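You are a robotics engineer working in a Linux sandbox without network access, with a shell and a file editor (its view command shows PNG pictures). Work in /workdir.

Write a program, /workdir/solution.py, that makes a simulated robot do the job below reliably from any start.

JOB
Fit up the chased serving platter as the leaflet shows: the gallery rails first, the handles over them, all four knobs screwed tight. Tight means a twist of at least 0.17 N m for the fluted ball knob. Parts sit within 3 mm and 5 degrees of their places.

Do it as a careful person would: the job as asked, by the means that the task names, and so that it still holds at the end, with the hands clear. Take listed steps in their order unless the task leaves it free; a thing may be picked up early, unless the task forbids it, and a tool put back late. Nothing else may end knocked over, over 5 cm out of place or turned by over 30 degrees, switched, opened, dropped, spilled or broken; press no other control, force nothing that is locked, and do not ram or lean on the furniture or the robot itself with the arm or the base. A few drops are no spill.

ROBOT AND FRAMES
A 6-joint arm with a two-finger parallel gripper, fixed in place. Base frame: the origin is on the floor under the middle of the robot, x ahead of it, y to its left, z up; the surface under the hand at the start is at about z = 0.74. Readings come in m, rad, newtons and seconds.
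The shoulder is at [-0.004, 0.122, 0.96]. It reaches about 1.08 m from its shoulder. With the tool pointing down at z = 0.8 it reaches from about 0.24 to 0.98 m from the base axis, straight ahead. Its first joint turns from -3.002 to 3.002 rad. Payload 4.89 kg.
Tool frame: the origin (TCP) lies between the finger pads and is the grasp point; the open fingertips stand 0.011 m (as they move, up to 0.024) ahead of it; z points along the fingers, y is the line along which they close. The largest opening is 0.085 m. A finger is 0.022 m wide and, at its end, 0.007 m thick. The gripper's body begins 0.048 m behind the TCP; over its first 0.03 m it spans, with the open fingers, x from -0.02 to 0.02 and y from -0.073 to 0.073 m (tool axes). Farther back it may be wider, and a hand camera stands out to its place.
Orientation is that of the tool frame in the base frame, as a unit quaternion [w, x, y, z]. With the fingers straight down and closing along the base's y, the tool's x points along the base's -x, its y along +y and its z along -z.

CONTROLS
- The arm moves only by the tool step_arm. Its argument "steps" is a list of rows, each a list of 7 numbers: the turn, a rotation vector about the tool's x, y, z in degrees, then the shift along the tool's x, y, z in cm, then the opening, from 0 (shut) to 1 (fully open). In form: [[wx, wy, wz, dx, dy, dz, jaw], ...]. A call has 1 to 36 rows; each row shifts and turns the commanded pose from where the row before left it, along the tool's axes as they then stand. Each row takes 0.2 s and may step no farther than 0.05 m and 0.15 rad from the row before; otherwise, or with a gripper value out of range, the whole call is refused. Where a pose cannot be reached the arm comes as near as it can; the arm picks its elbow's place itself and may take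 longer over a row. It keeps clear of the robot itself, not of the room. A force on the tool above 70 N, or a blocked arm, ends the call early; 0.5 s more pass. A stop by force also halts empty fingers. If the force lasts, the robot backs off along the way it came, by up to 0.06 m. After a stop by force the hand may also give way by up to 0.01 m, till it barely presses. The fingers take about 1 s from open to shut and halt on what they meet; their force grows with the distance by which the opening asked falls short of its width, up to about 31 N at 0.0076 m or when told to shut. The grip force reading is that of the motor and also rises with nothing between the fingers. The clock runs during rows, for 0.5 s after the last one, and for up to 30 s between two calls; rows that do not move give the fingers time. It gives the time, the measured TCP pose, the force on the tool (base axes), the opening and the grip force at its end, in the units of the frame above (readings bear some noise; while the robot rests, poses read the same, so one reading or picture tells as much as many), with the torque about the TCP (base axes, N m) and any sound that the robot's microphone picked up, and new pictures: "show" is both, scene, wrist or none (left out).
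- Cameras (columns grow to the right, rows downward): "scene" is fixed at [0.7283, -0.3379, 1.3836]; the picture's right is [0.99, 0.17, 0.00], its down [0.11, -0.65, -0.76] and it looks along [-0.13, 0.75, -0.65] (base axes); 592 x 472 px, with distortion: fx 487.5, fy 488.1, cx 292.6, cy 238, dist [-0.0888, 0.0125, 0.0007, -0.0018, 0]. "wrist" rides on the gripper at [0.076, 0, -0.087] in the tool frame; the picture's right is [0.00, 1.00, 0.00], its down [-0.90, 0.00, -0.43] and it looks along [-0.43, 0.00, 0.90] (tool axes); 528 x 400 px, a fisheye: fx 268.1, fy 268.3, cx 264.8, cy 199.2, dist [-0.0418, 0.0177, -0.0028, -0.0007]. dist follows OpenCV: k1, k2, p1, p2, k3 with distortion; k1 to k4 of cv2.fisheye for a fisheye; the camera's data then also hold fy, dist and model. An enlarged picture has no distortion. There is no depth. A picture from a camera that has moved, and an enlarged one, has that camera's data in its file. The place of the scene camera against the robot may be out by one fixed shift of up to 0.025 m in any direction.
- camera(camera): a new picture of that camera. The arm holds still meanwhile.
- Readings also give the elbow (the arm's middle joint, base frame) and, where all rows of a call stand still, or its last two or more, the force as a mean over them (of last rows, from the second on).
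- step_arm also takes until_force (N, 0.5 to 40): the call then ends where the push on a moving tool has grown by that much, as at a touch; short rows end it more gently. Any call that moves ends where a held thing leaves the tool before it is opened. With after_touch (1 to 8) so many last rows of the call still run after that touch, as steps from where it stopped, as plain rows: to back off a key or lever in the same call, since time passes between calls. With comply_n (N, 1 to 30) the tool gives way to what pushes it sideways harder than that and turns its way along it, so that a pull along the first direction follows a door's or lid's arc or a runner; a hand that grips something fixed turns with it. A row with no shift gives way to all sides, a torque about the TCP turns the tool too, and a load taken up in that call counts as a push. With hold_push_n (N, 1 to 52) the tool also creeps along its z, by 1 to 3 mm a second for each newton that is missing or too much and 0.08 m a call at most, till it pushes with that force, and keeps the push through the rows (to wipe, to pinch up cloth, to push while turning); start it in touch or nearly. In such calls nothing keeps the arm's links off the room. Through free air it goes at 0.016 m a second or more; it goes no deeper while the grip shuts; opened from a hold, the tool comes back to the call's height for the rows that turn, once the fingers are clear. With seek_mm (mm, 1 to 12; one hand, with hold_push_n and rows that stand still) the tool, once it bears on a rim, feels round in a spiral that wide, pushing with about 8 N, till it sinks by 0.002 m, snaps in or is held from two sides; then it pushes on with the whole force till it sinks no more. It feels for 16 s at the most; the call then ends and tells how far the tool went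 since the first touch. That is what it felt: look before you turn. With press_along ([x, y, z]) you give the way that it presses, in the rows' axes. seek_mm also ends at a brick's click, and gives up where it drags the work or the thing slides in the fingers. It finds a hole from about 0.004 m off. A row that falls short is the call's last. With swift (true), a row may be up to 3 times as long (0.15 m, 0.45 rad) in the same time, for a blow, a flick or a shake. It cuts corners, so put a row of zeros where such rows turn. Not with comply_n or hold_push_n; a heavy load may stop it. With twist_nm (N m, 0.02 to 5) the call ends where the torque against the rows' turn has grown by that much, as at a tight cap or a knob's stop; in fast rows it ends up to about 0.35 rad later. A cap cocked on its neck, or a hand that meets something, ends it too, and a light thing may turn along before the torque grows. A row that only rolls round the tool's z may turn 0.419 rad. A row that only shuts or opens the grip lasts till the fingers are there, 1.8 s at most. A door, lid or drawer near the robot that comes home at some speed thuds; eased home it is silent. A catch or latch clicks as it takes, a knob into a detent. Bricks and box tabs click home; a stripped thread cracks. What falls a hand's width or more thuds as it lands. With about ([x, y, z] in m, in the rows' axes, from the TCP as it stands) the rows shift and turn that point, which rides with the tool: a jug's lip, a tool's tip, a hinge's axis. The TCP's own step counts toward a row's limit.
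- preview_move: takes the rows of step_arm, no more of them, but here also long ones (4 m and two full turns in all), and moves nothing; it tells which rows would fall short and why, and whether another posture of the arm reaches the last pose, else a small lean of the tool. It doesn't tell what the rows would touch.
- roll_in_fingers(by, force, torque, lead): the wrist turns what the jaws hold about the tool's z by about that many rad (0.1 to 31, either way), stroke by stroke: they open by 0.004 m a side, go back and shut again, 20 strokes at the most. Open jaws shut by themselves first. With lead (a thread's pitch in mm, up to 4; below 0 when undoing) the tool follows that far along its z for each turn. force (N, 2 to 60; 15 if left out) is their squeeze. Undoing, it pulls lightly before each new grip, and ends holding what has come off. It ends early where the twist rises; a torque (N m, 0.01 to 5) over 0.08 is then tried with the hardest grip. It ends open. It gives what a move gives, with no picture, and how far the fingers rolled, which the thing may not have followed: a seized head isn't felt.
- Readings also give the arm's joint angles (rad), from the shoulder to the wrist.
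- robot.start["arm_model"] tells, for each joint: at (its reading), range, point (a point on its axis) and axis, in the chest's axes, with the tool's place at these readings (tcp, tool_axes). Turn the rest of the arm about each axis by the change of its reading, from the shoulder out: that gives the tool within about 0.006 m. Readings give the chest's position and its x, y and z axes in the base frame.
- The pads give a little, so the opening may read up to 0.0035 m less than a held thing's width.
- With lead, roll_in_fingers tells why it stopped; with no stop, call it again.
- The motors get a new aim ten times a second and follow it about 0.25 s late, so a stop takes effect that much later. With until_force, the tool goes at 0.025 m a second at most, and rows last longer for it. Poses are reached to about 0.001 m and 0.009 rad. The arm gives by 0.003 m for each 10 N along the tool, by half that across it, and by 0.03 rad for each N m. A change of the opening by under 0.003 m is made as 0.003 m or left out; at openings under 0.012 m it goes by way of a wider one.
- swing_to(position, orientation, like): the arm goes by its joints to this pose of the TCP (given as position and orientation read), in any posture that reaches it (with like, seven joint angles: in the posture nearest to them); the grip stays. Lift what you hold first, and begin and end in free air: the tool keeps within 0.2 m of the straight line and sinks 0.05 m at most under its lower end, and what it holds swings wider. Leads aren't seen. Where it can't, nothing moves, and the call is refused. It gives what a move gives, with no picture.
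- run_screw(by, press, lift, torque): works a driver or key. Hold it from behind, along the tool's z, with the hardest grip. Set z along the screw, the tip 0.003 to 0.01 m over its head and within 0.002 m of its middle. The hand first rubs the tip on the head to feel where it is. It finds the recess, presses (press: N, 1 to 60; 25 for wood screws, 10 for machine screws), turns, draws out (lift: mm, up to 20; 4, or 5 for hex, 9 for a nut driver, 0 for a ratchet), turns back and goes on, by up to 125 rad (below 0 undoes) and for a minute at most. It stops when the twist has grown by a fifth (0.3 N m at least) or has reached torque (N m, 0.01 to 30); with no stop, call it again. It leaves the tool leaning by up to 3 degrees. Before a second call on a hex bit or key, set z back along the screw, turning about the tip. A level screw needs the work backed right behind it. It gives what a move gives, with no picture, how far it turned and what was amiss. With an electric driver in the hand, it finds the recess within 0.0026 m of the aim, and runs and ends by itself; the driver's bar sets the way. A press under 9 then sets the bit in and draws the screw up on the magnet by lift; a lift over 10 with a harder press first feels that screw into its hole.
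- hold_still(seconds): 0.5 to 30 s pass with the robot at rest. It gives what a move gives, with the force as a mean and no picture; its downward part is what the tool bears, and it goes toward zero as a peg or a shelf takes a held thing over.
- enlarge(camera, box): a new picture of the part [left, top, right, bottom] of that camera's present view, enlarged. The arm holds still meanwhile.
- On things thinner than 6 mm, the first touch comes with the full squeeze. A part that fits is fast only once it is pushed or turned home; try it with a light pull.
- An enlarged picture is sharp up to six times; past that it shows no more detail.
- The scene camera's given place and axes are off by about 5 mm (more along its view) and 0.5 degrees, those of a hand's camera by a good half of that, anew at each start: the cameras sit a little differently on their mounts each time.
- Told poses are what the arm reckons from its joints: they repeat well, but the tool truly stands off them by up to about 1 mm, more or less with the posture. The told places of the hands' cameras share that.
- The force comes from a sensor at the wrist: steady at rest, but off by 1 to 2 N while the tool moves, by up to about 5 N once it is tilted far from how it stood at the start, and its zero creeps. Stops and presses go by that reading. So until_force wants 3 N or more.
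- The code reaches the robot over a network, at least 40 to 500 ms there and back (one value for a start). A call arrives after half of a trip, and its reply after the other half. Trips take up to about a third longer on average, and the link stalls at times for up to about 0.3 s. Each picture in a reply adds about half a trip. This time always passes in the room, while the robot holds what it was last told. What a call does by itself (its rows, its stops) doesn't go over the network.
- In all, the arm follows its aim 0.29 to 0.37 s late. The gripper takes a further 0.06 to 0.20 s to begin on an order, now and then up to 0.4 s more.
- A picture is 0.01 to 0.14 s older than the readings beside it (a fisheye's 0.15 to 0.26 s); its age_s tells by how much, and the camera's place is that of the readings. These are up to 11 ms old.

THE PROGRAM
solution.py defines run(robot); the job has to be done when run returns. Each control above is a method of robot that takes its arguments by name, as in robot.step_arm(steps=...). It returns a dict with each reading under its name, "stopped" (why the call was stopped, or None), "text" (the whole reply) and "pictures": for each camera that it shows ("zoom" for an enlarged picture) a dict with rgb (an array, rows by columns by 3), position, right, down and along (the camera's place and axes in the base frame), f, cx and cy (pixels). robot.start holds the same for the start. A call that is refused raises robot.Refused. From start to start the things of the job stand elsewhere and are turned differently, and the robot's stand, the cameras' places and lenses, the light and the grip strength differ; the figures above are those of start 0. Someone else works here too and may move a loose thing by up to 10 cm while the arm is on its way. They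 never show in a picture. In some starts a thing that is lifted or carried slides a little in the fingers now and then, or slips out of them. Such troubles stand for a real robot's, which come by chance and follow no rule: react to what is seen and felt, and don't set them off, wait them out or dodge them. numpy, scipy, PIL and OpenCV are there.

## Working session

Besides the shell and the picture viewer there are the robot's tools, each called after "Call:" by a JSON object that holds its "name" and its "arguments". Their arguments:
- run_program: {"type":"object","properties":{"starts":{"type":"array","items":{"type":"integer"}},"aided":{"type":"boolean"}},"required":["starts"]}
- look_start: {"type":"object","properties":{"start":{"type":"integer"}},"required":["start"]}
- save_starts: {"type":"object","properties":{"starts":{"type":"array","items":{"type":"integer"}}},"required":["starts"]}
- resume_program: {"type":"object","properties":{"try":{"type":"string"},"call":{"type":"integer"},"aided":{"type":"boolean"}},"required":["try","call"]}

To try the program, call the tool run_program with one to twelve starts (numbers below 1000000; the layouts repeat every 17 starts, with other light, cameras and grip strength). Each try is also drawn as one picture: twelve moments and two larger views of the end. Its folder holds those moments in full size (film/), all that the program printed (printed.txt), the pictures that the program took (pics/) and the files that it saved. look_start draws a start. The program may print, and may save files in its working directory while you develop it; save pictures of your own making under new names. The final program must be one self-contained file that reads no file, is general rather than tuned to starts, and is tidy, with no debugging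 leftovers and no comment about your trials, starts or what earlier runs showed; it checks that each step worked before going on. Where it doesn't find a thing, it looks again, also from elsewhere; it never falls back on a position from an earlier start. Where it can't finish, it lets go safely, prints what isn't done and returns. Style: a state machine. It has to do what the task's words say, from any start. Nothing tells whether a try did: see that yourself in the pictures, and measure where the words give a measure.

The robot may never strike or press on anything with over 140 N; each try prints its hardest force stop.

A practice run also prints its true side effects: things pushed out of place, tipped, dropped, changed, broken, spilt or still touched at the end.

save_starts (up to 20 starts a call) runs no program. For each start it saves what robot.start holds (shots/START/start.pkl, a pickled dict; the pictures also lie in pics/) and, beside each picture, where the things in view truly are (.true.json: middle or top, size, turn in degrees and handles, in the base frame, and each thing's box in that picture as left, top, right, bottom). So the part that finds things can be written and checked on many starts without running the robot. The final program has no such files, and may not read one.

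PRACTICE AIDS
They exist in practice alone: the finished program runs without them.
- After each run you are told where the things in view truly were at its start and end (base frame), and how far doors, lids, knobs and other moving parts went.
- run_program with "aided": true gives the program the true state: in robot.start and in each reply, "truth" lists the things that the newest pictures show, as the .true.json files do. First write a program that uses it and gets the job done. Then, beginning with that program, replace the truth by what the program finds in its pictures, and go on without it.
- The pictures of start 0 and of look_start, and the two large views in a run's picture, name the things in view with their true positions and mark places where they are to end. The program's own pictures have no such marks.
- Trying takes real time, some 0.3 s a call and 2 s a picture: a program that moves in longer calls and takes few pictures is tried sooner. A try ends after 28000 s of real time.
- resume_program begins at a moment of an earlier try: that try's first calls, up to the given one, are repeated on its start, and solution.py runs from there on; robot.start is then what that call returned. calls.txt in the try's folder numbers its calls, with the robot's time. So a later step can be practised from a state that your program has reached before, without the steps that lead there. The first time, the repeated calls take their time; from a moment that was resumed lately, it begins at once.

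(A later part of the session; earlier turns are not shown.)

```bash
cd /workdir && ls && wc -l src/* && cat build.py rec.py exp3.py
```

```text
build.py
dev.py
exp1.py
exp2.py
exp3.py
head0.py
head1.py
head2.py
load.py
mont.py
pics
rec.py
replay.py
runs
shots
show.py
sm.sh
solution.py
src
start0
t1.py
t10.py
t11.py
t12.py
t13.py
t14.py
t15.py
t16.py
t17.py
t18.py
t19.py
t2.py
t20.py
t21.py
t22.py
t23.py
t24.py
t25.py
t3.py
t4.py
t5.py
t6.py
t7.py
t8.py
t9.py
tail_survey.py
tmp
tr.sh
vis0.py
  193 src/10_base.py
  268 src/30_fine.py
   87 src/35_knob.py
  104 src/36_coarse.py
  223 src/40_robot.py
  149 src/50_inspect.py
  104 src/60_plan.py
  422 src/70_job.py
 1550 total
import glob,sys
s=''.join(open(f).read() for f in sorted(glob.glob('/workdir/src/*.py')))
if len(sys.argv)==1:
    s=''.join(l for l in s.splitlines(True) if not l.rstrip().endswith('#dbg'))
    s=s.replace('touched = arm.feel','arm.feel')
for t in sys.argv[1:]: s+='\n\n'+open(t).read()
open('/workdir/solution.py','w').write(s)
compile(s,'solution.py','exec'); print(len(s.splitlines()),'lines')
import pickle, traceback
np.set_printoptions(precision=4,suppress=True,linewidth=200)
class Rec:
    def __init__(s,r): s.r=r; s.start=r.start; s.Refused=r.Refused; s.log=[('start',{},s.strip(r.start))]
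    def strip(s,d): return dict(d,pictures={c:{k:v for k,v in p.items() if k!='rgb'} for c,p in (d.get('pictures') or {}).items()})
    def __getattr__(s,n):
        def f(**k):
            r=getattr(s.r,n)(**k); s.log.append((n,k,s.strip(r))); return r
        return f
_run=run
def run(robot):
    r=Rec(robot)
    try: _run(r)
    except Exception: print(traceback.format_exc()[-900:])
    finally: pickle.dump(r.log,open('log.pkl','wb'))
_T=open('trace.txt','w')
def trace(*a):
    print(*[x.round(4) if isinstance(x,np.ndarray) and np.abs(x).max()<1.3 and x.shape==(3,) and x[2]>0.7 else x.round(2) if isinstance(x,np.ndarray) else round(float(x),4) if isinstance(x,float) else x for x in a],file=_T,flush=True)
LIMIT=1100
class Job(Job):
    todo=[0,2,4]; dropped=False
    def choose(s):
        if not s.todo: return State.FINISH
        s.seat=s.seats[s.todo[0]]
        return super().choose()
    def inspect(s):
        s.seat=None
        return super().inspect() if s.inspector.camera.mount is CAMERA else State.CHOOSE
    def align(s):
        arm=s.arm
        if s.dropped:
            trace('RIGHTED',s.part.kind.name); s.todo=s.todo[1:]; s.dropped=False; s.put_down(); s.loose.append((0.51,s.part)); s.visits.clear(); return State.CHOOSE
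        rng=np.random.default_rng(int(1e4*abs(arm.pose.p[0])))
        t=s.tool_at_seat(); a=s.bench.above(arm.aim,s.hang); P=arm.path(a,s.bench.above(t,s.hang),0.02)
        p=P[int(rng.uniform(0,0.7)*len(P))].nudged([0,0,0,{RAIL:0.85,HANDLE:0,KNOB:0.5}[s.part.kind],0,0])
        arm.move(a,p); s.held=None; arm.grip(0.05); s.dropped=True; s.where=p.p; trace('dropped',s.part.kind.name,arm.pose.p)
        s.survey()
        s.loose=[(sc+0.3*(np.linalg.norm((q.pose.p-s.where)[:2])<0.07),q) for sc,q in s.loose]
        return State.CHOOSE
```

```bash
cd /workdir && cat src/70_job.py
```

```text
# ---------------------------------------------------------------- the job

TIGHT = 0.25                    # N m with which the knobs are pulled up
PITCH = 0.00125                 # how far a knob travels in one turn
PATIENCE = 14                   # how often a state may be entered for one seat


class State(Enum):
    BEGIN = auto()
    SURVEY = auto()
    INSPECT = auto()
    CHOOSE = auto()
    LOCATE = auto()
    ROLL_OVER = auto()
    GRASP = auto()
    PUT_DOWN = auto()
    ALIGN = auto()
    SLIP_ON = auto()
    START_THREAD = auto()
    SCREW = auto()
    UNSCREW = auto()
    RECOVER = auto()
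    FINISH = auto()


class Job:
    """The state machine. Each state is the method of its name, and gives the next state."""

    def __init__(self, robot):
        self.robot, self.arm = robot, Arm(robot)
        self.bench = self.inspector = self.platter = None
        self.seats = ([Seat(RAIL, (0, 1)), Seat(RAIL, (2, 3)), Seat(HANDLE, (1, 2)), Seat(HANDLE, (3, 0))]
                      + [Seat(KNOB, (k,)) for k in range(4)])
        self.loose = []         # (score, part) of what the last survey showed and has not been taken up yet
        self.seat = None        # the seat in work
        self.part = None        # the part for it
        self.held = None        # that part's pose in the tool's axes, while it is in the fingers
        self.taken = None       # how it showed there just after the fingers had shut
        self.tight = False      # whether the knob on the seat in work has taken the full twist
        self.stale = True       # whether things may have moved since the last survey
        self.trouble = None
        self.visits = Counter()

    def run(self):
        state = State.BEGIN
        while state is not State.FINISH and self.visits[state] < PATIENCE:
            self.visits[state] += 1
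            trace("==", state.name, self.arm.reading["clock"], len(self.robot.log))  #dbg
            if self.arm.reading["clock"] > LIMIT: break  #dbg
            try:
                state = getattr(self, state.name.lower())()
            except (Trouble, self.robot.Refused) as trouble:
                trace("TROUBLE", trouble, self.arm.pose.p)  #dbg
                self.trouble, state = trouble, State.RECOVER
        self.finish()

    # ------------------------------------------------------------ helpers

    @property
    def hang(self):
        """How far the fingers, or what they hold, reach below the TCP."""
        return max(FINGERTIP, np.linalg.norm(self.held.p[1:])) if self.held else FINGERTIP

    def holding(self):
        return self.held is not None and self.arm.reading["width"] > 0.5 * self.part.kind.width

    def tops(self):
        """For each stud, the kind of the uppermost part that is fitted on it."""
        tops = dict.fromkeys(range(4))
        tops.update({k: seat.kind for seat in self.seats if seat.filled for k in seat.studs})
        return tops

    def fitted(self):
        return [seat.part(self.platter) for seat in self.seats if seat.filled]

    def obstacles(self):
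        """Points on all that is known to stand about, but for the part in work."""
        x, y = np.meshgrid(*(np.linspace(-size / 2, size / 2, 20) for size in PLATE_SIZE))
        points = [self.platter.at(np.column_stack([x.ravel(), y.ravel(), 0 * x.ravel() - STUD_HEIGHT]))]
        points += [self.platter.at(stroke(tip, tip - STUD_HEIGHT * UP, 5)) for tip in STUDS]
        points += [part.points() for part in self.fitted() + [part for score, part in self.loose if score > 0.5]]
        return np.vstack(points)

    def overhang(self, seat):
        """How far the platter's feet under a seat stand out over the board's edge."""
        feet = self.bench.board.local(self.platter.at(STUDS[list(seat.studs)]))[:, :2]
        return (np.abs(feet) - BOARD_SIZE / 2).max()

    def tool_at_seat(self):
        """The pose of the tool with the held part on its seat, the way round that is easiest for the arm."""
        seat = self.seat.part(self.platter).pose
        yaws = np.arange(24) * np.pi / 12 if self.seat.kind is KNOB else (0, np.pi)
        tools = [seat.nudged([0, 0, 0, 0, 0, yaw]) * self.held.inverse() for yaw in yaws]
        return min(tools, key=lambda tool: abs(self.arm.roll_of(tool)))

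    def depth(self):
        """How far the held part's foot is below the studs' tips."""
        return -self.platter.local(self.arm.pose.at(self.held.p))[2]

    def back_off(self):
        """Draw the held part up off the studs, to try again."""
        if self.arm.feel(self.arm.aim.shifted((self.depth() + 0.01) * self.platter.R[:, 2]), 8):
            self.let_go()
            raise Trouble(f"the {self.seat.kind.name} does not come off the studs")
        self.stale = self.seat.kind is KNOB or self.visits[State.ALIGN] % 2 == 0
        return State.PUT_DOWN if self.stale else State.ALIGN

    def feel_for_stud(self, free):
        """Lower the held knob bit by bit. Its countersink pushes it toward the stud, so go with any sideways push."""
        axis = self.platter.R[:, 2]
        step, drift = -0.004 * axis, 0 * axis
        for _ in range(16):
            push = self.arm.nudge(step) - free
            borne = push @ axis
            across = push - borne * axis
            trace("  feel", 1e3 * self.depth(), push @ self.arm.pose.R)  #dbg
            if not self.holding():
                raise Trouble("the knob slipped")
            if borne > 1 and np.linalg.norm(across) > 0.3 + 0.08 * borne and unit(across) @ drift > -0.3:
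                drift = unit(across)
                step = 0.001 * drift
            elif borne < 3.5 and self.depth() < 0.006:
                step = -0.001 * axis
            else:
                return

    def let_go(self, by=0.012):
        """Open the fingers a little and draw them off along their length, as far as the arm can."""
        self.held = None
        self.arm.grip(min(MAX_OPENING, self.arm.reading["width"] + by))
        self.arm.drive([self.arm.aim.nudged([0, 0, -0.03, 0, 0, 0])] * 2, 0.01)

    def leave(self, play):
        """Leave the held part on the felt. A leaning hand slides away level, so that the part can settle."""
        arm = self.arm
        self.part, self.held = Part(self.part.kind, arm.pose * self.held), None
        arm.grip(arm.reading["width"] + play)
        arm.move(arm.aim.shifted(0.001 * UP - 0.012 * arm.aim.R[:, 2] * [1, 1, 0]), step=0.002)
        self.let_go(0.003)
        return State.SURVEY if self.stale else State.LOCATE

    def clear_view(self):
        """Lift the empty hand and open it wide, so that the camera sees between the fingers."""
        self.arm.move(self.bench.above(self.arm.aim))
        self.arm.grip(MAX_OPENING)

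    def reach_round_knob(self, offset):
        """Bring the open fingers down round the knob that sits on the seat in work, offset from its place."""
        self.part = self.seat.part(self.platter.shifted(self.platter.R @ offset))
        self.held = Pose(np.array([0, 0, KNOB.hold[1]]), tool_axes(0))
        tool = self.tool_at_seat().shifted(offset[2] * self.platter.R[:, 2])
        self.held, self.arm.opening = None, KNOB.width + 0.011
        self.bench.travel(tool)
        if self.arm.feel(tool, 5):
            raise Trouble("the fingers do not get round the knob")

    # ------------------------------------------------------------ states

    def begin(self):
        """Find the board, and come in over it at the height at which the hand starts."""
        reading = self.robot.start if self.visits[State.BEGIN] == 1 else self.robot.camera(camera="scene")
        board = find_board(reading["pictures"]["scene"])
        if board is None:
            return State.BEGIN
        self.bench = Bench(self.arm, board)
        self.inspector = Inspector(self.robot, self.arm, self.bench)
        self.arm.move(Pose(board.at([-0.1, 0, self.arm.pose.p[2] - board.p[2]]), self.arm.pose.R))
        return State.SURVEY

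    def survey(self):
        """Find the platter and the loose parts, roughly."""
        self.clear_view()
        platter, self.loose = self.inspector.survey()
        trace([(p.kind.name[0], round(s, 2), p.pose.p[:2].round(3).tolist()) for s, p in self.loose])  #dbg
        if platter is None:
            return State.SURVEY
        flipped = self.platter and platter.R[:, 0] @ self.platter.R[:, 0] < 0
        self.platter = platter.nudged([0, 0, 0, 0, 0, np.pi if flipped else 0])
        self.stale = False
        return State.INSPECT

    def inspect(self):
        """Measure the platter, and see whether the seat in work holds its part as it should."""
        seat, tops = self.seat, self.tops()
        if seat and seat.kind is KNOB:
            del tops[seat.studs[0]]
        elif seat:
            tops.update(dict.fromkeys(seat.studs, seat.kind))
        self.clear_view()
        platter = self.inspector.platter(self.platter, tops, (-0.7, 0.0, 0.7)[self.visits[State.INSPECT] % 3])
        if platter is None:
            return State.SURVEY
        self.platter = platter
        self.bench.make_room(platter.at(np.vstack(rectangle(PLATE_SIZE, 1))))
        offsets = seat and self.inspector.on_seat(seat, platter)
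        if offsets is None or np.abs(offsets[:, :2]).max() > 0.0025:
            return State.SURVEY if self.stale else State.CHOOSE
        home = np.abs(offsets[:, 2]).max() < (0.0035 if seat.kind is KNOB else 0.0025)
        if seat.kind is KNOB and not (home and self.tight):
            self.reach_round_knob(offsets[0] * UP)
            return State.UNSCREW if self.tight else State.SCREW
        if not home:
            return State.SURVEY if self.stale else State.CHOOSE
        seat.filled, self.seat, self.tight, self.stale = True, None, False, False
        self.visits.clear()
        return State.CHOOSE

    def choose(self):
        """Take the next empty seat in the leaflet's order, and the likeliest part for it.

        Of like seats, the one that is best borne by the board comes first, so that the platter does not tip.
        """
        empty = [seat for seat in self.seats if not seat.filled]
        if not empty:
            return State.FINISH
        self.seat = self.seat or min((seat for seat in empty if seat.kind is empty[0].kind), key=self.overhang)
        self.loose = [(score, part) for score, part in self.loose
                      if not any(other.kind is part.kind and np.linalg.norm((other.pose.p - part.pose.p)[:2]) < 0.025
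                                 for other in self.fitted())]
        fitting = [k for k, (_, part) in enumerate(self.loose) if part.kind is self.seat.kind]
        if not fitting:
            return State.SURVEY
        self.part = self.loose.pop(max(fitting, key=lambda k: self.loose[k][0]))[1]
        return State.LOCATE

    def locate(self):
        """Measure the part from close by."""
        self.clear_view()
        self.part = self.inspector.part(self.part)
        if self.part is None:
            return State.CHOOSE
        self.bench.make_room(self.part.points())
        return State.ROLL_OVER if self.part.kind is RAIL and self.part.lying else State.GRASP

    def roll_over(self):
        """Roll a rail that lies on its side onto its foot. Without room for that, it is first taken elsewhere."""
        arm, tools = self.arm, plan_roll(self.bench, self.part, self.obstacles())
        if tools is None:
            return State.GRASP
        arm.opening = RAIL.top + 0.012
        self.bench.travel(tools[0])
        if arm.feel(tools[0], 6) or arm.grip(0.0) < RAIL.top - 0.005:
            self.let_go()
            raise Trouble("the fingers missed the rail's eye")
        held = arm.pose.inverse() * self.part.pose
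        trace("pinch", arm.reading["width"], arm.reading["ft_force"], 1e3 * (arm.pose.p - tools[0].p))  #dbg
        rolled = arm.drive([tool.shifted(0.001 * UP) for tool in tools], 0.01, until_force=20)
        trace("rolled", rolled, arm.reading["width"], arm.reading["ft_force"], 1e3 * (arm.pose.p - tools[-1].p))  #dbg
        touched = arm.feel(arm.aim.shifted(-0.002 * UP), 3)
        trace("down", touched, 1e3 * (arm.pose.p - tools[-1].p), arm.reading["ft_force"])  #dbg
        self.held = held
        return self.leave(0.004)

    def grasp(self):
        """Take the part and lift it."""
        arm, part = self.arm, self.part
        grip = plan_grip(self.bench, part, self.obstacles())
        arm.opening = grip.opening
        self.bench.travel(grip.tool)
        moved = np.zeros(3) if part.lying else self.inspector.glimpse(part, 0.008)
        if moved is None or np.linalg.norm(moved) > 0.0025:
            return State.LOCATE
        arm.move(drawn_back(grip.tool))
        if arm.feel(grip.tool, 6):
            trace("touched on the way down", 1e3 * grip.tool.local(arm.pose.p), arm.reading["ft_force"])  #dbg
            if grip.tool.local(arm.pose.p)[2] < -0.009:
                return State.LOCATE
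            arm.move(arm.aim.nudged([0, 0, -0.0015, 0, 0, 0]))
        held = arm.pose.inverse() * part.pose
        width = arm.grip(0.0)
        trace("grip", width, arm.reading["finger_force"], arm.reading["ft_force"], held.p * 1e3, grip.square, round(np.degrees(angle_between(grip.tool.R[:, 2], -UP))))  #dbg
        self.held = held.shifted([0, -held.p[1] if grip.square else 0, 0])
        if not self.holding():
            raise Trouble(f"the fingers missed the {part.kind.name}")
        self.taken = self.inspector.glimpse(Part(part.kind, arm.pose * self.held), 0.006) if grip.square else None
        if arm.feel(arm.aim.shifted(0.02 * UP), np.clip(10 + arm.reading["ft_force"][2], 10, 40)):
            self.let_go()
            raise Trouble(f"the {part.kind.name} does not come up")
        return State.PUT_DOWN if self.taken is None else State.ALIGN

    def put_down(self):
        """Set the held part down on the felt, turned toward upright, to take it up anew."""
        arm, kind = self.arm, self.part.kind
        tool = plan_rest(self.bench, kind, self.held, self.obstacles())
        trace("rest", 1e3 * self.bench.board.local(tool.p), tool.R[:, 2], arm.roll_of(tool))  #dbg
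        self.bench.travel(Pose(tool.p, turn(-swing_of(tool.R[:, 2])) @ tool.R), self.hang, kind is not KNOB)
        self.bench.travel(tool, self.hang)
        touched = arm.feel(tool.shifted(-0.004 * UP), 4)
        trace("down", touched, 1e3 * (arm.pose.p - tool.p), arm.reading["ft_force"])  #dbg
        return self.leave(0.006)

    def align(self):
        """Carry the part over its seat, measure both again, and bring it down to just over the studs."""
        arm, kind = self.arm, self.seat.kind
        tool = self.tool_at_seat()
        near = max(self.seat.studs, key=lambda k: tool.local(self.platter.at(STUDS[k]))[0])
        inward = 0.035 * np.sign(tool.local(self.platter.p)[1])
        studs, asides, spread = {RAIL: ([near, 3 - near], [(0, inward, 0)], BARELY),
                                 HANDLE: (self.seat.studs, [(-0.05, inward, 0)], BARELY),
                                 KNOB: ([near], [(0, -0.05, 0), (0, 0.05, 0)], UNTURNED)}[kind]
        seen = []
        for aside in asides:
            self.bench.travel(Pose(tool.at(aside), tool.R), self.hang, kind is not KNOB)
            seen += self.inspector.studs_from_here(self.platter, {k: self.tops()[k] for k in studs})
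        platter, _, kept = fit_pose(self.platter, STUDS, seen, spread)
        trace("check", len(kept), [s and round(s.score, 2) for _, s in seen], 1e3 * (platter.p - self.platter.p), np.degrees(rotvec_of(self.platter.R.T @ platter.R)))  #dbg
        self.stale = not kept or not platter.near(self.platter, 0.004, 0.02)
        shows = self.inspector.glimpse(Part(kind, arm.pose * self.held), 0.008)
        if self.stale or shows is None or np.linalg.norm(shows - self.taken) > 0.001:
            return State.PUT_DOWN
        correction = shows * [1, 0, 0]
        self.platter, self.held, self.taken = platter, self.held.shifted(correction), shows - correction
        entry = self.tool_at_seat().shifted((0.005 - kind.seat) * platter.R[:, 2])
        arm.move(self.bench.above(entry, self.hang))
        if arm.feel(entry, 6):
            raise Trouble("something is in the way over the studs")
        arm.settle(entry)
        trace("entry", 1e3 * (arm.pose.p - entry.p), np.degrees(rotvec_of(entry.R.T @ arm.pose.R)), arm.reading["ft_force"])  #dbg
        return State.START_THREAD if kind is KNOB else State.SLIP_ON

    def slip_on(self):
        """Lower a rail or a handle over its two studs."""
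        arm, full = self.arm, -self.seat.kind.seat
        for _ in range(5):
            touched = arm.feel(arm.aim.shifted((self.depth() - full) * self.platter.R[:, 2]), 7, step=0.002)
            trace("slip", touched, 1e3 * (full - self.depth()), arm.reading["ft_force"], arm.reading["moment"])  #dbg
            if not self.holding():
                raise Trouble(f"the {self.seat.kind.name} slipped")
            if self.depth() > full - 0.003:
                break
        if self.depth() < 0.6 * full:
            return self.back_off()
        self.let_go()
        self.stale = True
        return State.INSPECT

    def start_thread(self):
        """Set the knob on its stud and give it a first turn. It is let go only if it then holds against a light pull."""
        arm, axis, entry = self.arm, self.platter.R[:, 2], self.arm.aim
        for x, y in ((0, 0), (1, 0), (-1, 0), (0, 1), (0, -1)):
            arm.settle(entry.nudged([0.0025 * x, 0.0025 * y, 0, 0, 0, 0]))
            free = arm.nudge(0 * axis)
            self.feel_for_stud(free)
            trace("knob on", (x, y), 1e3 * self.depth(), 1e3 * entry.local(arm.pose.p)[:2], 1e3 * self.held.p[:2], 1e3 * self.taken[:2])  #dbg
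            if self.depth() > 0.002:
                arm.drive([arm.aim.swung(-2.0 * axis, arm.aim.at(self.held.p)).shifted(-PITCH / 3 * axis)], 1.0, twist_nm=0.15)
                trace("first turn", 1e3 * self.depth(), arm.reading["stopped"], arm.reading["ft_force"], arm.reading["moment"])  #dbg
            while self.depth() > -0.001:
                pull = (free - arm.nudge(0.001 * axis)) @ axis
                trace("  pull", pull, 1e3 * self.depth())  #dbg
                if pull > 1.4:
                    arm.nudge(-0.001 * axis)
                    self.part = Part(KNOB, arm.pose * self.held)
                    return State.SCREW
            arm.move(arm.aim.shifted(0.004 * axis))
        return self.back_off()

    def screw(self):
        """Turn the knob till it is tight."""
        arm, axis = self.arm, self.platter.R[:, 2]
        self.held, self.stale = None, True
        start, rolled, why = arm.aim, 0.0, ""
        way = self.platter.local(self.part.pose.p)[2] - KNOB.seat
        while not why and rolled < 10 * 2 * np.pi:
            arm.settle(start.shifted(-axis * min(rolled / (2 * np.pi) * PITCH, way - 0.002)))
            more, why = arm.roll(by=7.0, force=15, torque=TIGHT, lead=1000 * PITCH)
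            rolled += more
            trace("roll", round(rolled, 1), arm.reading["strokes"], 1e3 * start.local(arm.pose.p), round(np.degrees(angle_between(arm.pose.R[:, 2], -axis)), 1), round(arm.roll_of(arm.pose), 2), why)  #dbg
        slipped_at = re.search(r"at about ([\d.]+) N m", why)
        self.tight = float(slipped_at[1]) > 0.85 * TIGHT if slipped_at else "rose to the torque" in why
        self.let_go(0.003)
        return State.INSPECT

    def unscrew(self):
        """Take off a knob that has gone tight too high up."""
        arm, self.tight = self.arm, False
        for _ in range(4):
            more, why = arm.roll(by=-14.0, force=15, torque=2 * TIGHT, lead=-1000 * PITCH)
            trace("undo", more, why, arm.reading["width"], arm.reading["finger_force"])  #dbg
            if arm.reading["width"] < KNOB.width + 0.002:
                arm.grip(0.0)
                self.held = Pose(np.array([0, 0, KNOB.hold[1]]), tool_axes(0))
                self.back_off()
                return State.PUT_DOWN
        raise Trouble("a knob is stuck on its stud")

    def recover(self):
        """After a stop, a slip or a miss: get clear, and start again from what is there."""
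        self.stale = True
        self.arm.drive([self.arm.aim], 1.0)
        if self.holding():
            return State.PUT_DOWN
        self.let_go()
        return State.SURVEY

    def finish(self):
        """Put down what is still held, take the hand away and tell what is not done."""
        for step in (self.free_hand, self.withdraw):
            try:
                step()
            except (Trouble, self.robot.Refused) as trouble:
                self.trouble = trouble
        undone = Counter(seat.kind.name for seat in self.seats if not seat.filled)
        if undone:
            print("Not fitted:", ", ".join(f"{count} x {name}" for name, count in undone.items()))
            print("Last trouble:", self.trouble or "something was not found, or did not go on")
        else:
            print("The platter is fitted up.")

    def free_hand(self):
        if self.holding():
            self.put_down()

    def withdraw(self):
        if self.bench:
            self.bench.travel(Pose(self.bench.board.at([-0.1, 0, 0.25]), tool_axes(self.bench.yaw)), self.hang)


def run(robot):
    Job(robot).run()
```

```bash
cd /workdir && cat src/10_base.py src/40_robot.py
```

```text
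"""Fit up the serving platter: two gallery rails, two handles over them, four knobs screwed tight.

The hand camera finds and measures everything; the scene camera only tells where the felt board is.
The job is run by a state machine (class Job) that checks each step before it goes on.
All lengths are in metres, all angles in radians, all places in the base frame.
"""
import re
from collections import Counter
from dataclasses import dataclass
from enum import Enum, auto

import cv2
import numpy as np
from scipy.ndimage import map_coordinates, maximum_filter
from scipy.optimize import least_squares, minimize
from scipy.spatial import cKDTree
from scipy.spatial.transform import Rotation

# ---------------------------------------------------------------- the kit

TABLE_Z = 0.74
BOARD_SIZE = np.array([0.30, 0.76])
BOARD_THICK = 0.010
PLATE_SIZE = np.array([0.28, 0.18])
STUDS = np.array([[1, 1, 0], [-1, 1, 0], [-1, -1, 0], [1, -1, 0]]) * [0.122, 0.072, 0]
STUD_HEIGHT = 0.0355            # from the plate's top to a stud's tip
PLATTER_HEIGHT = 0.0495         # from its feet to a stud's tip
STUD_RADIUS = 0.003
TIP_RADIUS = 0.002              # the flat end of a stud
HOLE_RADIUS = 0.0036            # the hole of an eye, seen from above
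SINK_RADIUS = 0.0046            # the same hole from below, where it is countersunk
FOOT_RINGS = (0.0095, 0.00435)  # the rim of a knob's foot, and the mouth of its hole

UP = np.array([0.0, 0.0, 1.0])
ASKEW = np.array([0.6, 0.8, 0.01])      # a direction that nothing is likely to lie along


@dataclass(frozen=True)
class Kind:
    """A kind of part. Its origin is the middle of its foot, its x runs from eye to eye and its z is up."""
    name: str
    span: float                 # from eye to eye
    rim: float                  # the radius of an eye, or of a knob
    top: float                  # the height of an eye's top face, or of a knob's middle
    seat: float                 # the height of its foot above the studs' tips, once fitted
    hold: tuple                 # where the TCP is when it is held, as (x, z)
    width: float                # what the fingers read on it
    opening: float              # the opening with which it is taken
    profile: tuple              # of an eye or a knob, as (radius, height above top) in millimetres


RAIL = Kind("rail", 0.244, 0.0087, 0.018, -0.0355, (-0.027, 0.028), 0.0032, 0.026, ((8.7, -18), (8.7, 0)))
HANDLE = Kind("handle", 0.144, 0.0107, 0.007, -0.0175, (0.0, 0.050), 0.0125, 0.034, ((10.7, -7), (10.7, 0)))
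KNOB = Kind("knob", 0.0, 0.0125, 0.0118, -0.0105, (0.0, 0.0245), 0.0249, 0.040,
            ((9.1, -11.8), (11.9, -7.4), (12.5, 1.1), (11.0, 6.2), (6.7, 10.2), (3.9, 11.8)))

# a handle's arch, and the thick piece at its crown
ARCH = np.array([[0.030 * np.cos(a), 0, 0.022 + 0.021 * np.sin(a)] for a in np.linspace(-0.8, np.pi + 0.8, 40)])
CROWN = np.array([0, 0, 0.043])
CROWN_PROFILE = ((4.5, -15.5), (6.1, -11.5), (6.1, 11.5), (4.5, 15.5))


# ---------------------------------------------------------------- geometry

def unit(v):
    return v / np.linalg.norm(v, axis=-1, keepdims=True)


def wrap(angle, period=2 * np.pi):
    return (angle + period / 2) % period - period / 2


def heading(yaw):
    return np.array([np.cos(yaw), np.sin(yaw), 0.0])


def bearing(v):
    return float(np.arctan2(v[1], v[0]))


def turn(rotvec):
    return Rotation.from_rotvec(rotvec).as_matrix()


def rotvec_of(matrix):
    return Rotation.from_matrix(matrix).as_rotvec()


def angle_between(a, b):
    return float(np.arccos(np.clip(unit(a) @ unit(b), -1, 1)))


def frame(x, z):
    """Axes (as columns) with the given z, and x as near to the given one as that allows."""
    z = unit(np.asarray(z, float))
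    x = unit(x - z * (x @ z))
    return np.column_stack([x, np.cross(z, x), z])


def tool_axes(yaw, lean=0.0):
    """Fingers down, the camera behind them as seen along yaw; lean swings the fingertips ahead."""
    return frame(-heading(yaw), heading(yaw) * np.sin(lean) - UP * np.cos(lean))


@dataclass
class Pose:
    p: np.ndarray
    R: np.ndarray

    def __mul__(self, other):
        return Pose(self.at(other.p), self.R @ other.R)

    def at(self, local):
        return self.p + np.asarray(local) @ self.R.T

    def local(self, points):
        return (np.asarray(points) - self.p) @ self.R

    def inverse(self):
        return Pose(-self.p @ self.R, self.R.T)

    def shifted(self, by):
        return Pose(self.p + by, self.R)

    def nudged(self, six):
        """Shifted by six[:3] and turned by six[3:], both in the pose's own axes."""
        return self * Pose(np.asarray(six[:3], float), turn(six[3:]))

    def swung(self, rotvec, pivot):
        return Pose(pivot + turn(rotvec) @ (self.p - pivot), turn(rotvec) @ self.R)

    def near(self, other, distance, angle):
        return (np.linalg.norm(self.p - other.p) <= distance
                and np.linalg.norm(rotvec_of(self.R.T @ other.R)) <= angle)


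@dataclass
class Part:
    kind: Kind
    pose: Pose

    @property
    def features(self):
        """The middles of its eyes' top faces, or a knob's middle."""
        ends = (-0.5, 0.5) if self.kind.span else (0.0,)
        return self.pose.at([[end * self.kind.span, 0, self.kind.top] for end in ends])

    @property
    def model(self):
        return self.pose.local(self.features)

    @property
    def tilt(self):
        return angle_between(self.pose.R[:, 2], UP)

    @property
    def lying(self):
        """Whether a bar is on its side."""
        return self.kind is not KNOB and 0.8 < self.tilt < 2.3

    def turned(self, up):
        """The part turned about its own length, so that its top points along up."""
        axes = frame(self.pose.R[:, 0] + 1e-6 * ASKEW, up + 1e-6 * ASKEW[::-1])
        return Part(self.kind, Pose(self.pose.p + self.kind.top / 2 * (self.pose.R - axes)[:, 2], axes))

    def fallen(self):
        """The bar as it lies once it has fallen over to the side that it leans to. A handle's arch dips a little."""
        return self.turned(unit(self.pose.R[:, 2] * [1, 1, 0] + 1e-6 * ASKEW) - 0.11 * (self.kind is HANDLE) * UP)

    def points(self):
        """Points spread over it, to keep clear of."""
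        kind = self.kind
        ends = np.array([[-0.5, 0, 0], [0.5, 0, 0]]) * kind.span
        points = [circle(Pose(end, np.eye(3)), radius, 12, below=-kind.top - height)
                  for end in ends for radius, height in np.divide(kind.profile, 1000)]
        points += [stroke(*ends + height * UP, 30) for height in (0.0, kind.top)]
        if kind is HANDLE:
            points.append(ARCH)
        return self.pose.at(np.vstack(points))


@dataclass
class Seat:
    """Where a part belongs, in the platter's axes, and on which studs."""
    kind: Kind
    studs: tuple
    filled: bool = False

    def part(self, platter):
        """The part as it lies once it is fitted."""
        tips = STUDS[list(self.studs)]
        along = tips[-1] - tips[0] if self.kind.span else np.array([1.0, 0, 0])
        return Part(self.kind, platter * Pose(tips.mean(0) + self.kind.seat * UP, frame(along, UP)))


# ---------------------------------------------------------------- the robot

MAX_OPENING = 0.085
FINGERTIP = 0.024               # ahead of the TCP, with the fingers shut
HAND_LENGTH = 0.242             # from the wrist's middle to the TCP
WRIST_LINK = 0.0997
SIDE_OFFSET = 0.133             # of the wrist from the arm's plane
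STRETCH = (0.30, 0.812)         # how near and how far the wrist may be from the shoulder
ROLL_LIMIT = 2.85
HEADROOM = 0.095                # nothing on the board stands higher than this
LEAFLET_SLOPE = 0.45            # how far the leaflet leans back for its height, at the least


class Trouble(Exception):
    """A step did not work out."""


def swing_of(z):
    """The shortest turn that takes straight down to z, as a rotation vector."""
    return unit(np.cross(-UP, z) + 1e-12) * angle_between(-UP, z)


class Arm:
    """Moves the tool and keeps the newest reading."""

    def __init__(self, robot):
        self.robot = robot
        self.shoulder = np.add(robot.start["chest position"], robot.start["arm_model"]["point"][0])
        self.opening = min(robot.start["width"], MAX_OPENING)
        self.take(robot.start)

    def take(self, reading, aim=None):
        """Note a reading. The next rows count from aim if the tool is there, else from where it is."""
        self.reading = reading
        self.pose = Pose(np.array(reading["position"]), Rotation.from_quat(np.roll(reading["orientation"], -1)).as_matrix())
        self.aim = aim if aim and not reading["stopped"] and self.pose.near(aim, 0.0012, 0.009) else self.pose

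    def plane_of(self, tool):
        """The bearing of the arm's plane for a pose of the tool."""
        wrist = tool.p - HAND_LENGTH * tool.R[:, 2] - self.shoulder
        return bearing(wrist) - np.arcsin(min(1.0, SIDE_OFFSET / np.hypot(*wrist[:2])))

    def wrist_of(self, tool):
        """The wrist's three joints for a pose of the tool, from the hand to the forearm."""
        side = heading(self.plane_of(tool) + np.pi / 2)
        links = [HAND_LENGTH * tool.R[:, 2], WRIST_LINK * unit(np.cross(tool.R[:, 2], side)), SIDE_OFFSET * side]
        return tool.p - np.cumsum(links, axis=0)

    def roll_of(self, tool):
        """How far the hand is rolled from the middle of its range."""
        upright = turn(-swing_of(tool.R[:, 2])) @ tool.R
        return wrap(bearing(-upright[:, 0]) - self.plane_of(tool))

    def reaches(self, tool):
        stretch = np.linalg.norm(self.wrist_of(tool)[-1] - self.shoulder)
        return STRETCH[0] < stretch < STRETCH[1] and abs(self.roll_of(tool)) < ROLL_LIMIT

    def path(self, start, goal, step):
        """Poses along a straight line, with the hand rolling the way that its range allows."""
        ends = np.array([[*pose.p, *swing_of(pose.R[:, 2]), self.plane_of(pose) + self.roll_of(pose)]
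                         for pose in (start, goal)])
        way = ends[1] - ends[0]
        count = max(np.linalg.norm(way[:3]) / step, (np.linalg.norm(way[3:6]) + abs(way[6])) / 0.13, 1)
        return [Pose(x[:3], turn(x[3:6]) @ tool_axes(x[6])) for x in np.linspace(*ends, int(np.ceil(count)) + 1)[1:]]

    def drive(self, goals, step, **options):
        """Run through the goals. False if a force or a limit of the arm ended the move."""
        poses = [self.aim]
        for goal in goals:
            poses += self.path(poses[-1], goal, step)
        rows = [[*np.degrees(rotvec_of(a.R.T @ b.R)), *100 * a.local(b.p), self.opening / MAX_OPENING]
                for a, b in zip(poses, poses[1:])]
        for first in range(0, len(rows), 36):
            steps = np.array(rows[first:first + 36]).tolist()
            aim = poses[first + len(steps)]
            self.take(self.robot.step_arm(steps=steps, **options), aim)
            if self.reading["stopped"] or not self.pose.near(aim, 0.006, 0.05):
                return False
        return True

    def move(self, *goals, step=0.035):
        """Go through free air, and come to rest."""
        if not self.drive([*goals, goals[-1]], step):
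            raise Trouble(self.reading["stopped"] or "the arm fell short of its goal")

    def settle(self, goal):
        """Go to a pose as exactly as the arm can."""
        for _ in range(3):
            self.move(goal, step=0.015)
            if self.aim is not self.pose:
                return

    def feel(self, goal, force, step=0.004):
        """Go slowly toward the goal. True if the tool touched something on the way."""
        return not self.drive([goal], step, until_force=force)

    def nudge(self, by):
        """Shift the tool a little and let it rest. Gives the force on it then."""
        if not self.drive([self.aim.shifted(by)] * 4, 1.0):
            raise Trouble(self.reading["stopped"] or "the arm fell short of its goal")
        return np.array(self.reading["mean force"])

    def roll(self, **options):
        """Turn what is between the fingers, stroke by stroke. Gives how far, and why it stopped early."""
        self.take(self.robot.roll_in_fingers(**options))
        self.opening = self.reading["width"]
        return abs(float(self.reading["fingers rolled"])), self.reading["stopped"] or ""

    def grip(self, opening):
        """Open or shut the fingers. Gives the width at which they end."""
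        self.opening = opening
        self.drive([self.aim], 1.0)
        return self.reading["width"]


class Camera:
    """Takes enlarged pictures with the hand camera."""

    def __init__(self, robot, arm):
        self.robot, self.arm, self.mount = robot, arm, CAMERA
        self.lens = robot.start["pictures"]["wrist"]

    def look(self, point, half):
        """A view of all that lies within about half of the point."""
        lens, local = self.lens, (self.arm.pose * self.mount).local(point)
        off = angle_between(local, UP)
        pixel = unit(local[:2]) * lens["f"] * off * np.polyval([*lens["dist"][::-1], 1], off ** 2) + [lens["cx"], lens["cy"]]
        size = np.array(lens["rgb"].shape[1::-1])
        half = np.clip(lens["f"] * np.arctan(half / np.linalg.norm(local)), 44, size.min() / 2)
        pixel = np.clip(pixel, half, size - half)
        reply = self.robot.enlarge(camera="wrist", box=[int(c) for c in (*pixel - half, *pixel + half)])
        return View.of(reply["pictures"]["zoom"], self.mount)


def hand_boxes(opening):
    """The fingers, their links, the hand and its camera as boxes in the tool's axes: lower and upper corners."""
    half = opening / 2
    boxes = [([-0.011, half, 0.0], [0.011, half + 0.008, FINGERTIP]),
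             ([-0.011, half, -0.02], [0.011, half + 0.02, 0.002]),
             ([-0.02, half, -0.045], [0.02, half + 0.04, -0.02]),
             ([-0.03, 0.0, -0.09], [0.03, 0.07, -0.045]),
             ([-0.05, 0.0, -0.3], [0.05, 0.05, -0.09]),
             ([0.04, 0.0, -0.12], [0.105, 0.02, -0.07])]
    return np.array(boxes).transpose(1, 0, 2)


def hand_corners(opening):
    lower, upper = hand_boxes(opening)
    return np.vstack([np.column_stack([x[:, 0], side * upper[:, 1], z[:, 2]])
                      for x in (lower, upper) for side in (-1, 1) for z in (lower, upper)])


def clearance(tool, opening, obstacles):
    """How far the hand keeps from the obstacles' points."""
    local = tool.local(obstacles)[:, None]
    local[..., 1] = np.abs(local[..., 1])
    lower, upper = hand_boxes(opening)
    return float(np.linalg.norm(np.maximum(0, np.maximum(lower - local, local - upper)), axis=-1).min())


class Bench:
    """The felt board, and the room about it in which the arm works. Its x points away from the robot."""

    def __init__(self, arm, board):
        self.arm, self.board = arm, board
        self.back = BOARD_SIZE[0] / 2 + 0.04        # the leaflet's foot lies no nearer than this

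    @property
    def yaw(self):
        return bearing(self.board.R[:, 0])

    def make_room(self, points):
        """Things stand at these points, so the leaflet begins behind them."""
        self.back = max(self.back, self.board.local(points)[:, 0].max() + 0.015)

    def allows(self, tool, opening=None):
        """Whether the arm reaches the pose with its hand and wrist clear of the table, the leaflet and the walls."""
        wrist = self.board.local(self.arm.wrist_of(tool))
        hand = self.board.local(tool.at(hand_corners(opening or self.arm.opening)))
        return (self.arm.reaches(tool) and np.abs(wrist[:, 1]).max() < BOARD_SIZE[1] / 2 + 0.05
                and wrist[:, 2].min() > 0.12 and np.all(wrist[:, 0] < 0.08 + 0.6 * wrist[:, 2])
                and np.all(hand[:, 0] < self.back + LEAFLET_SLOPE * (hand[:, 2] + BOARD_THICK)))

    def leaned(self, tool, pivot, opening=None):
        """The tool's pose, swung about the pivot by as little as it takes to be allowed. None if nothing does."""
        outward = unit((pivot - self.arm.shoulder) * [1, 1, 0])
        endward = self.board.R[:, 1] * np.sign(self.board.local(pivot)[1])
        for lean in np.arange(0, 0.65, 0.03):
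            for way in (outward, unit(outward + endward), endward, self.board.R[:, 0]):
                swung = tool.swung(lean * np.cross(way, UP), pivot)
                if self.allows(swung, opening):
                    return swung
        return None

    def easy_yaw(self, yaw, point):
        """Of a yaw and its opposite, the one that rolls the hand less at that point."""
        plane = self.arm.plane_of(Pose(point, tool_axes(0)))
        return plane + wrap(yaw - plane, np.pi)

    def above(self, tool, hang=FINGERTIP):
        """The pose over this one at which all that reaches hang below the TCP clears the things on the board."""
        raised = tool.shifted(UP * max(0.0, self.board.p[2] + HEADROOM + hang - tool.p[2]))
        return self.leaned(raised, raised.p) or raised

    def travel(self, goal, hang=FINGERTIP, bulky=False):
        """Go up and across to the pose above the goal. A bulky load is turned over the middle of the board."""
        way = [self.above(self.arm.aim, hang), self.above(goal, hang)]
        if bulky:
            between = self.arm.path(*way, 0.01)
            middle = between[len(between) // 2]
            way.insert(1, middle.shifted(-self.board.R[:, 0] * max(0.0, self.board.local(middle.p)[0])))
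        self.arm.move(*way)

    def stand(self, target, yaw, height, back, side=0.0, orbit=0.0):
        """Bring the camera to a place from which it sees the target, behind and beside it as seen along yaw."""
        axes = tool_axes(yaw)
        eye = target + height * UP - back * heading(yaw) + side * heading(yaw + np.pi / 2)
        tool = self.leaned(Pose(eye - axes @ CAMERA.p, axes).swung(orbit * heading(yaw), target), target)
        if tool:
            self.travel(tool)
        return tool is not None
```

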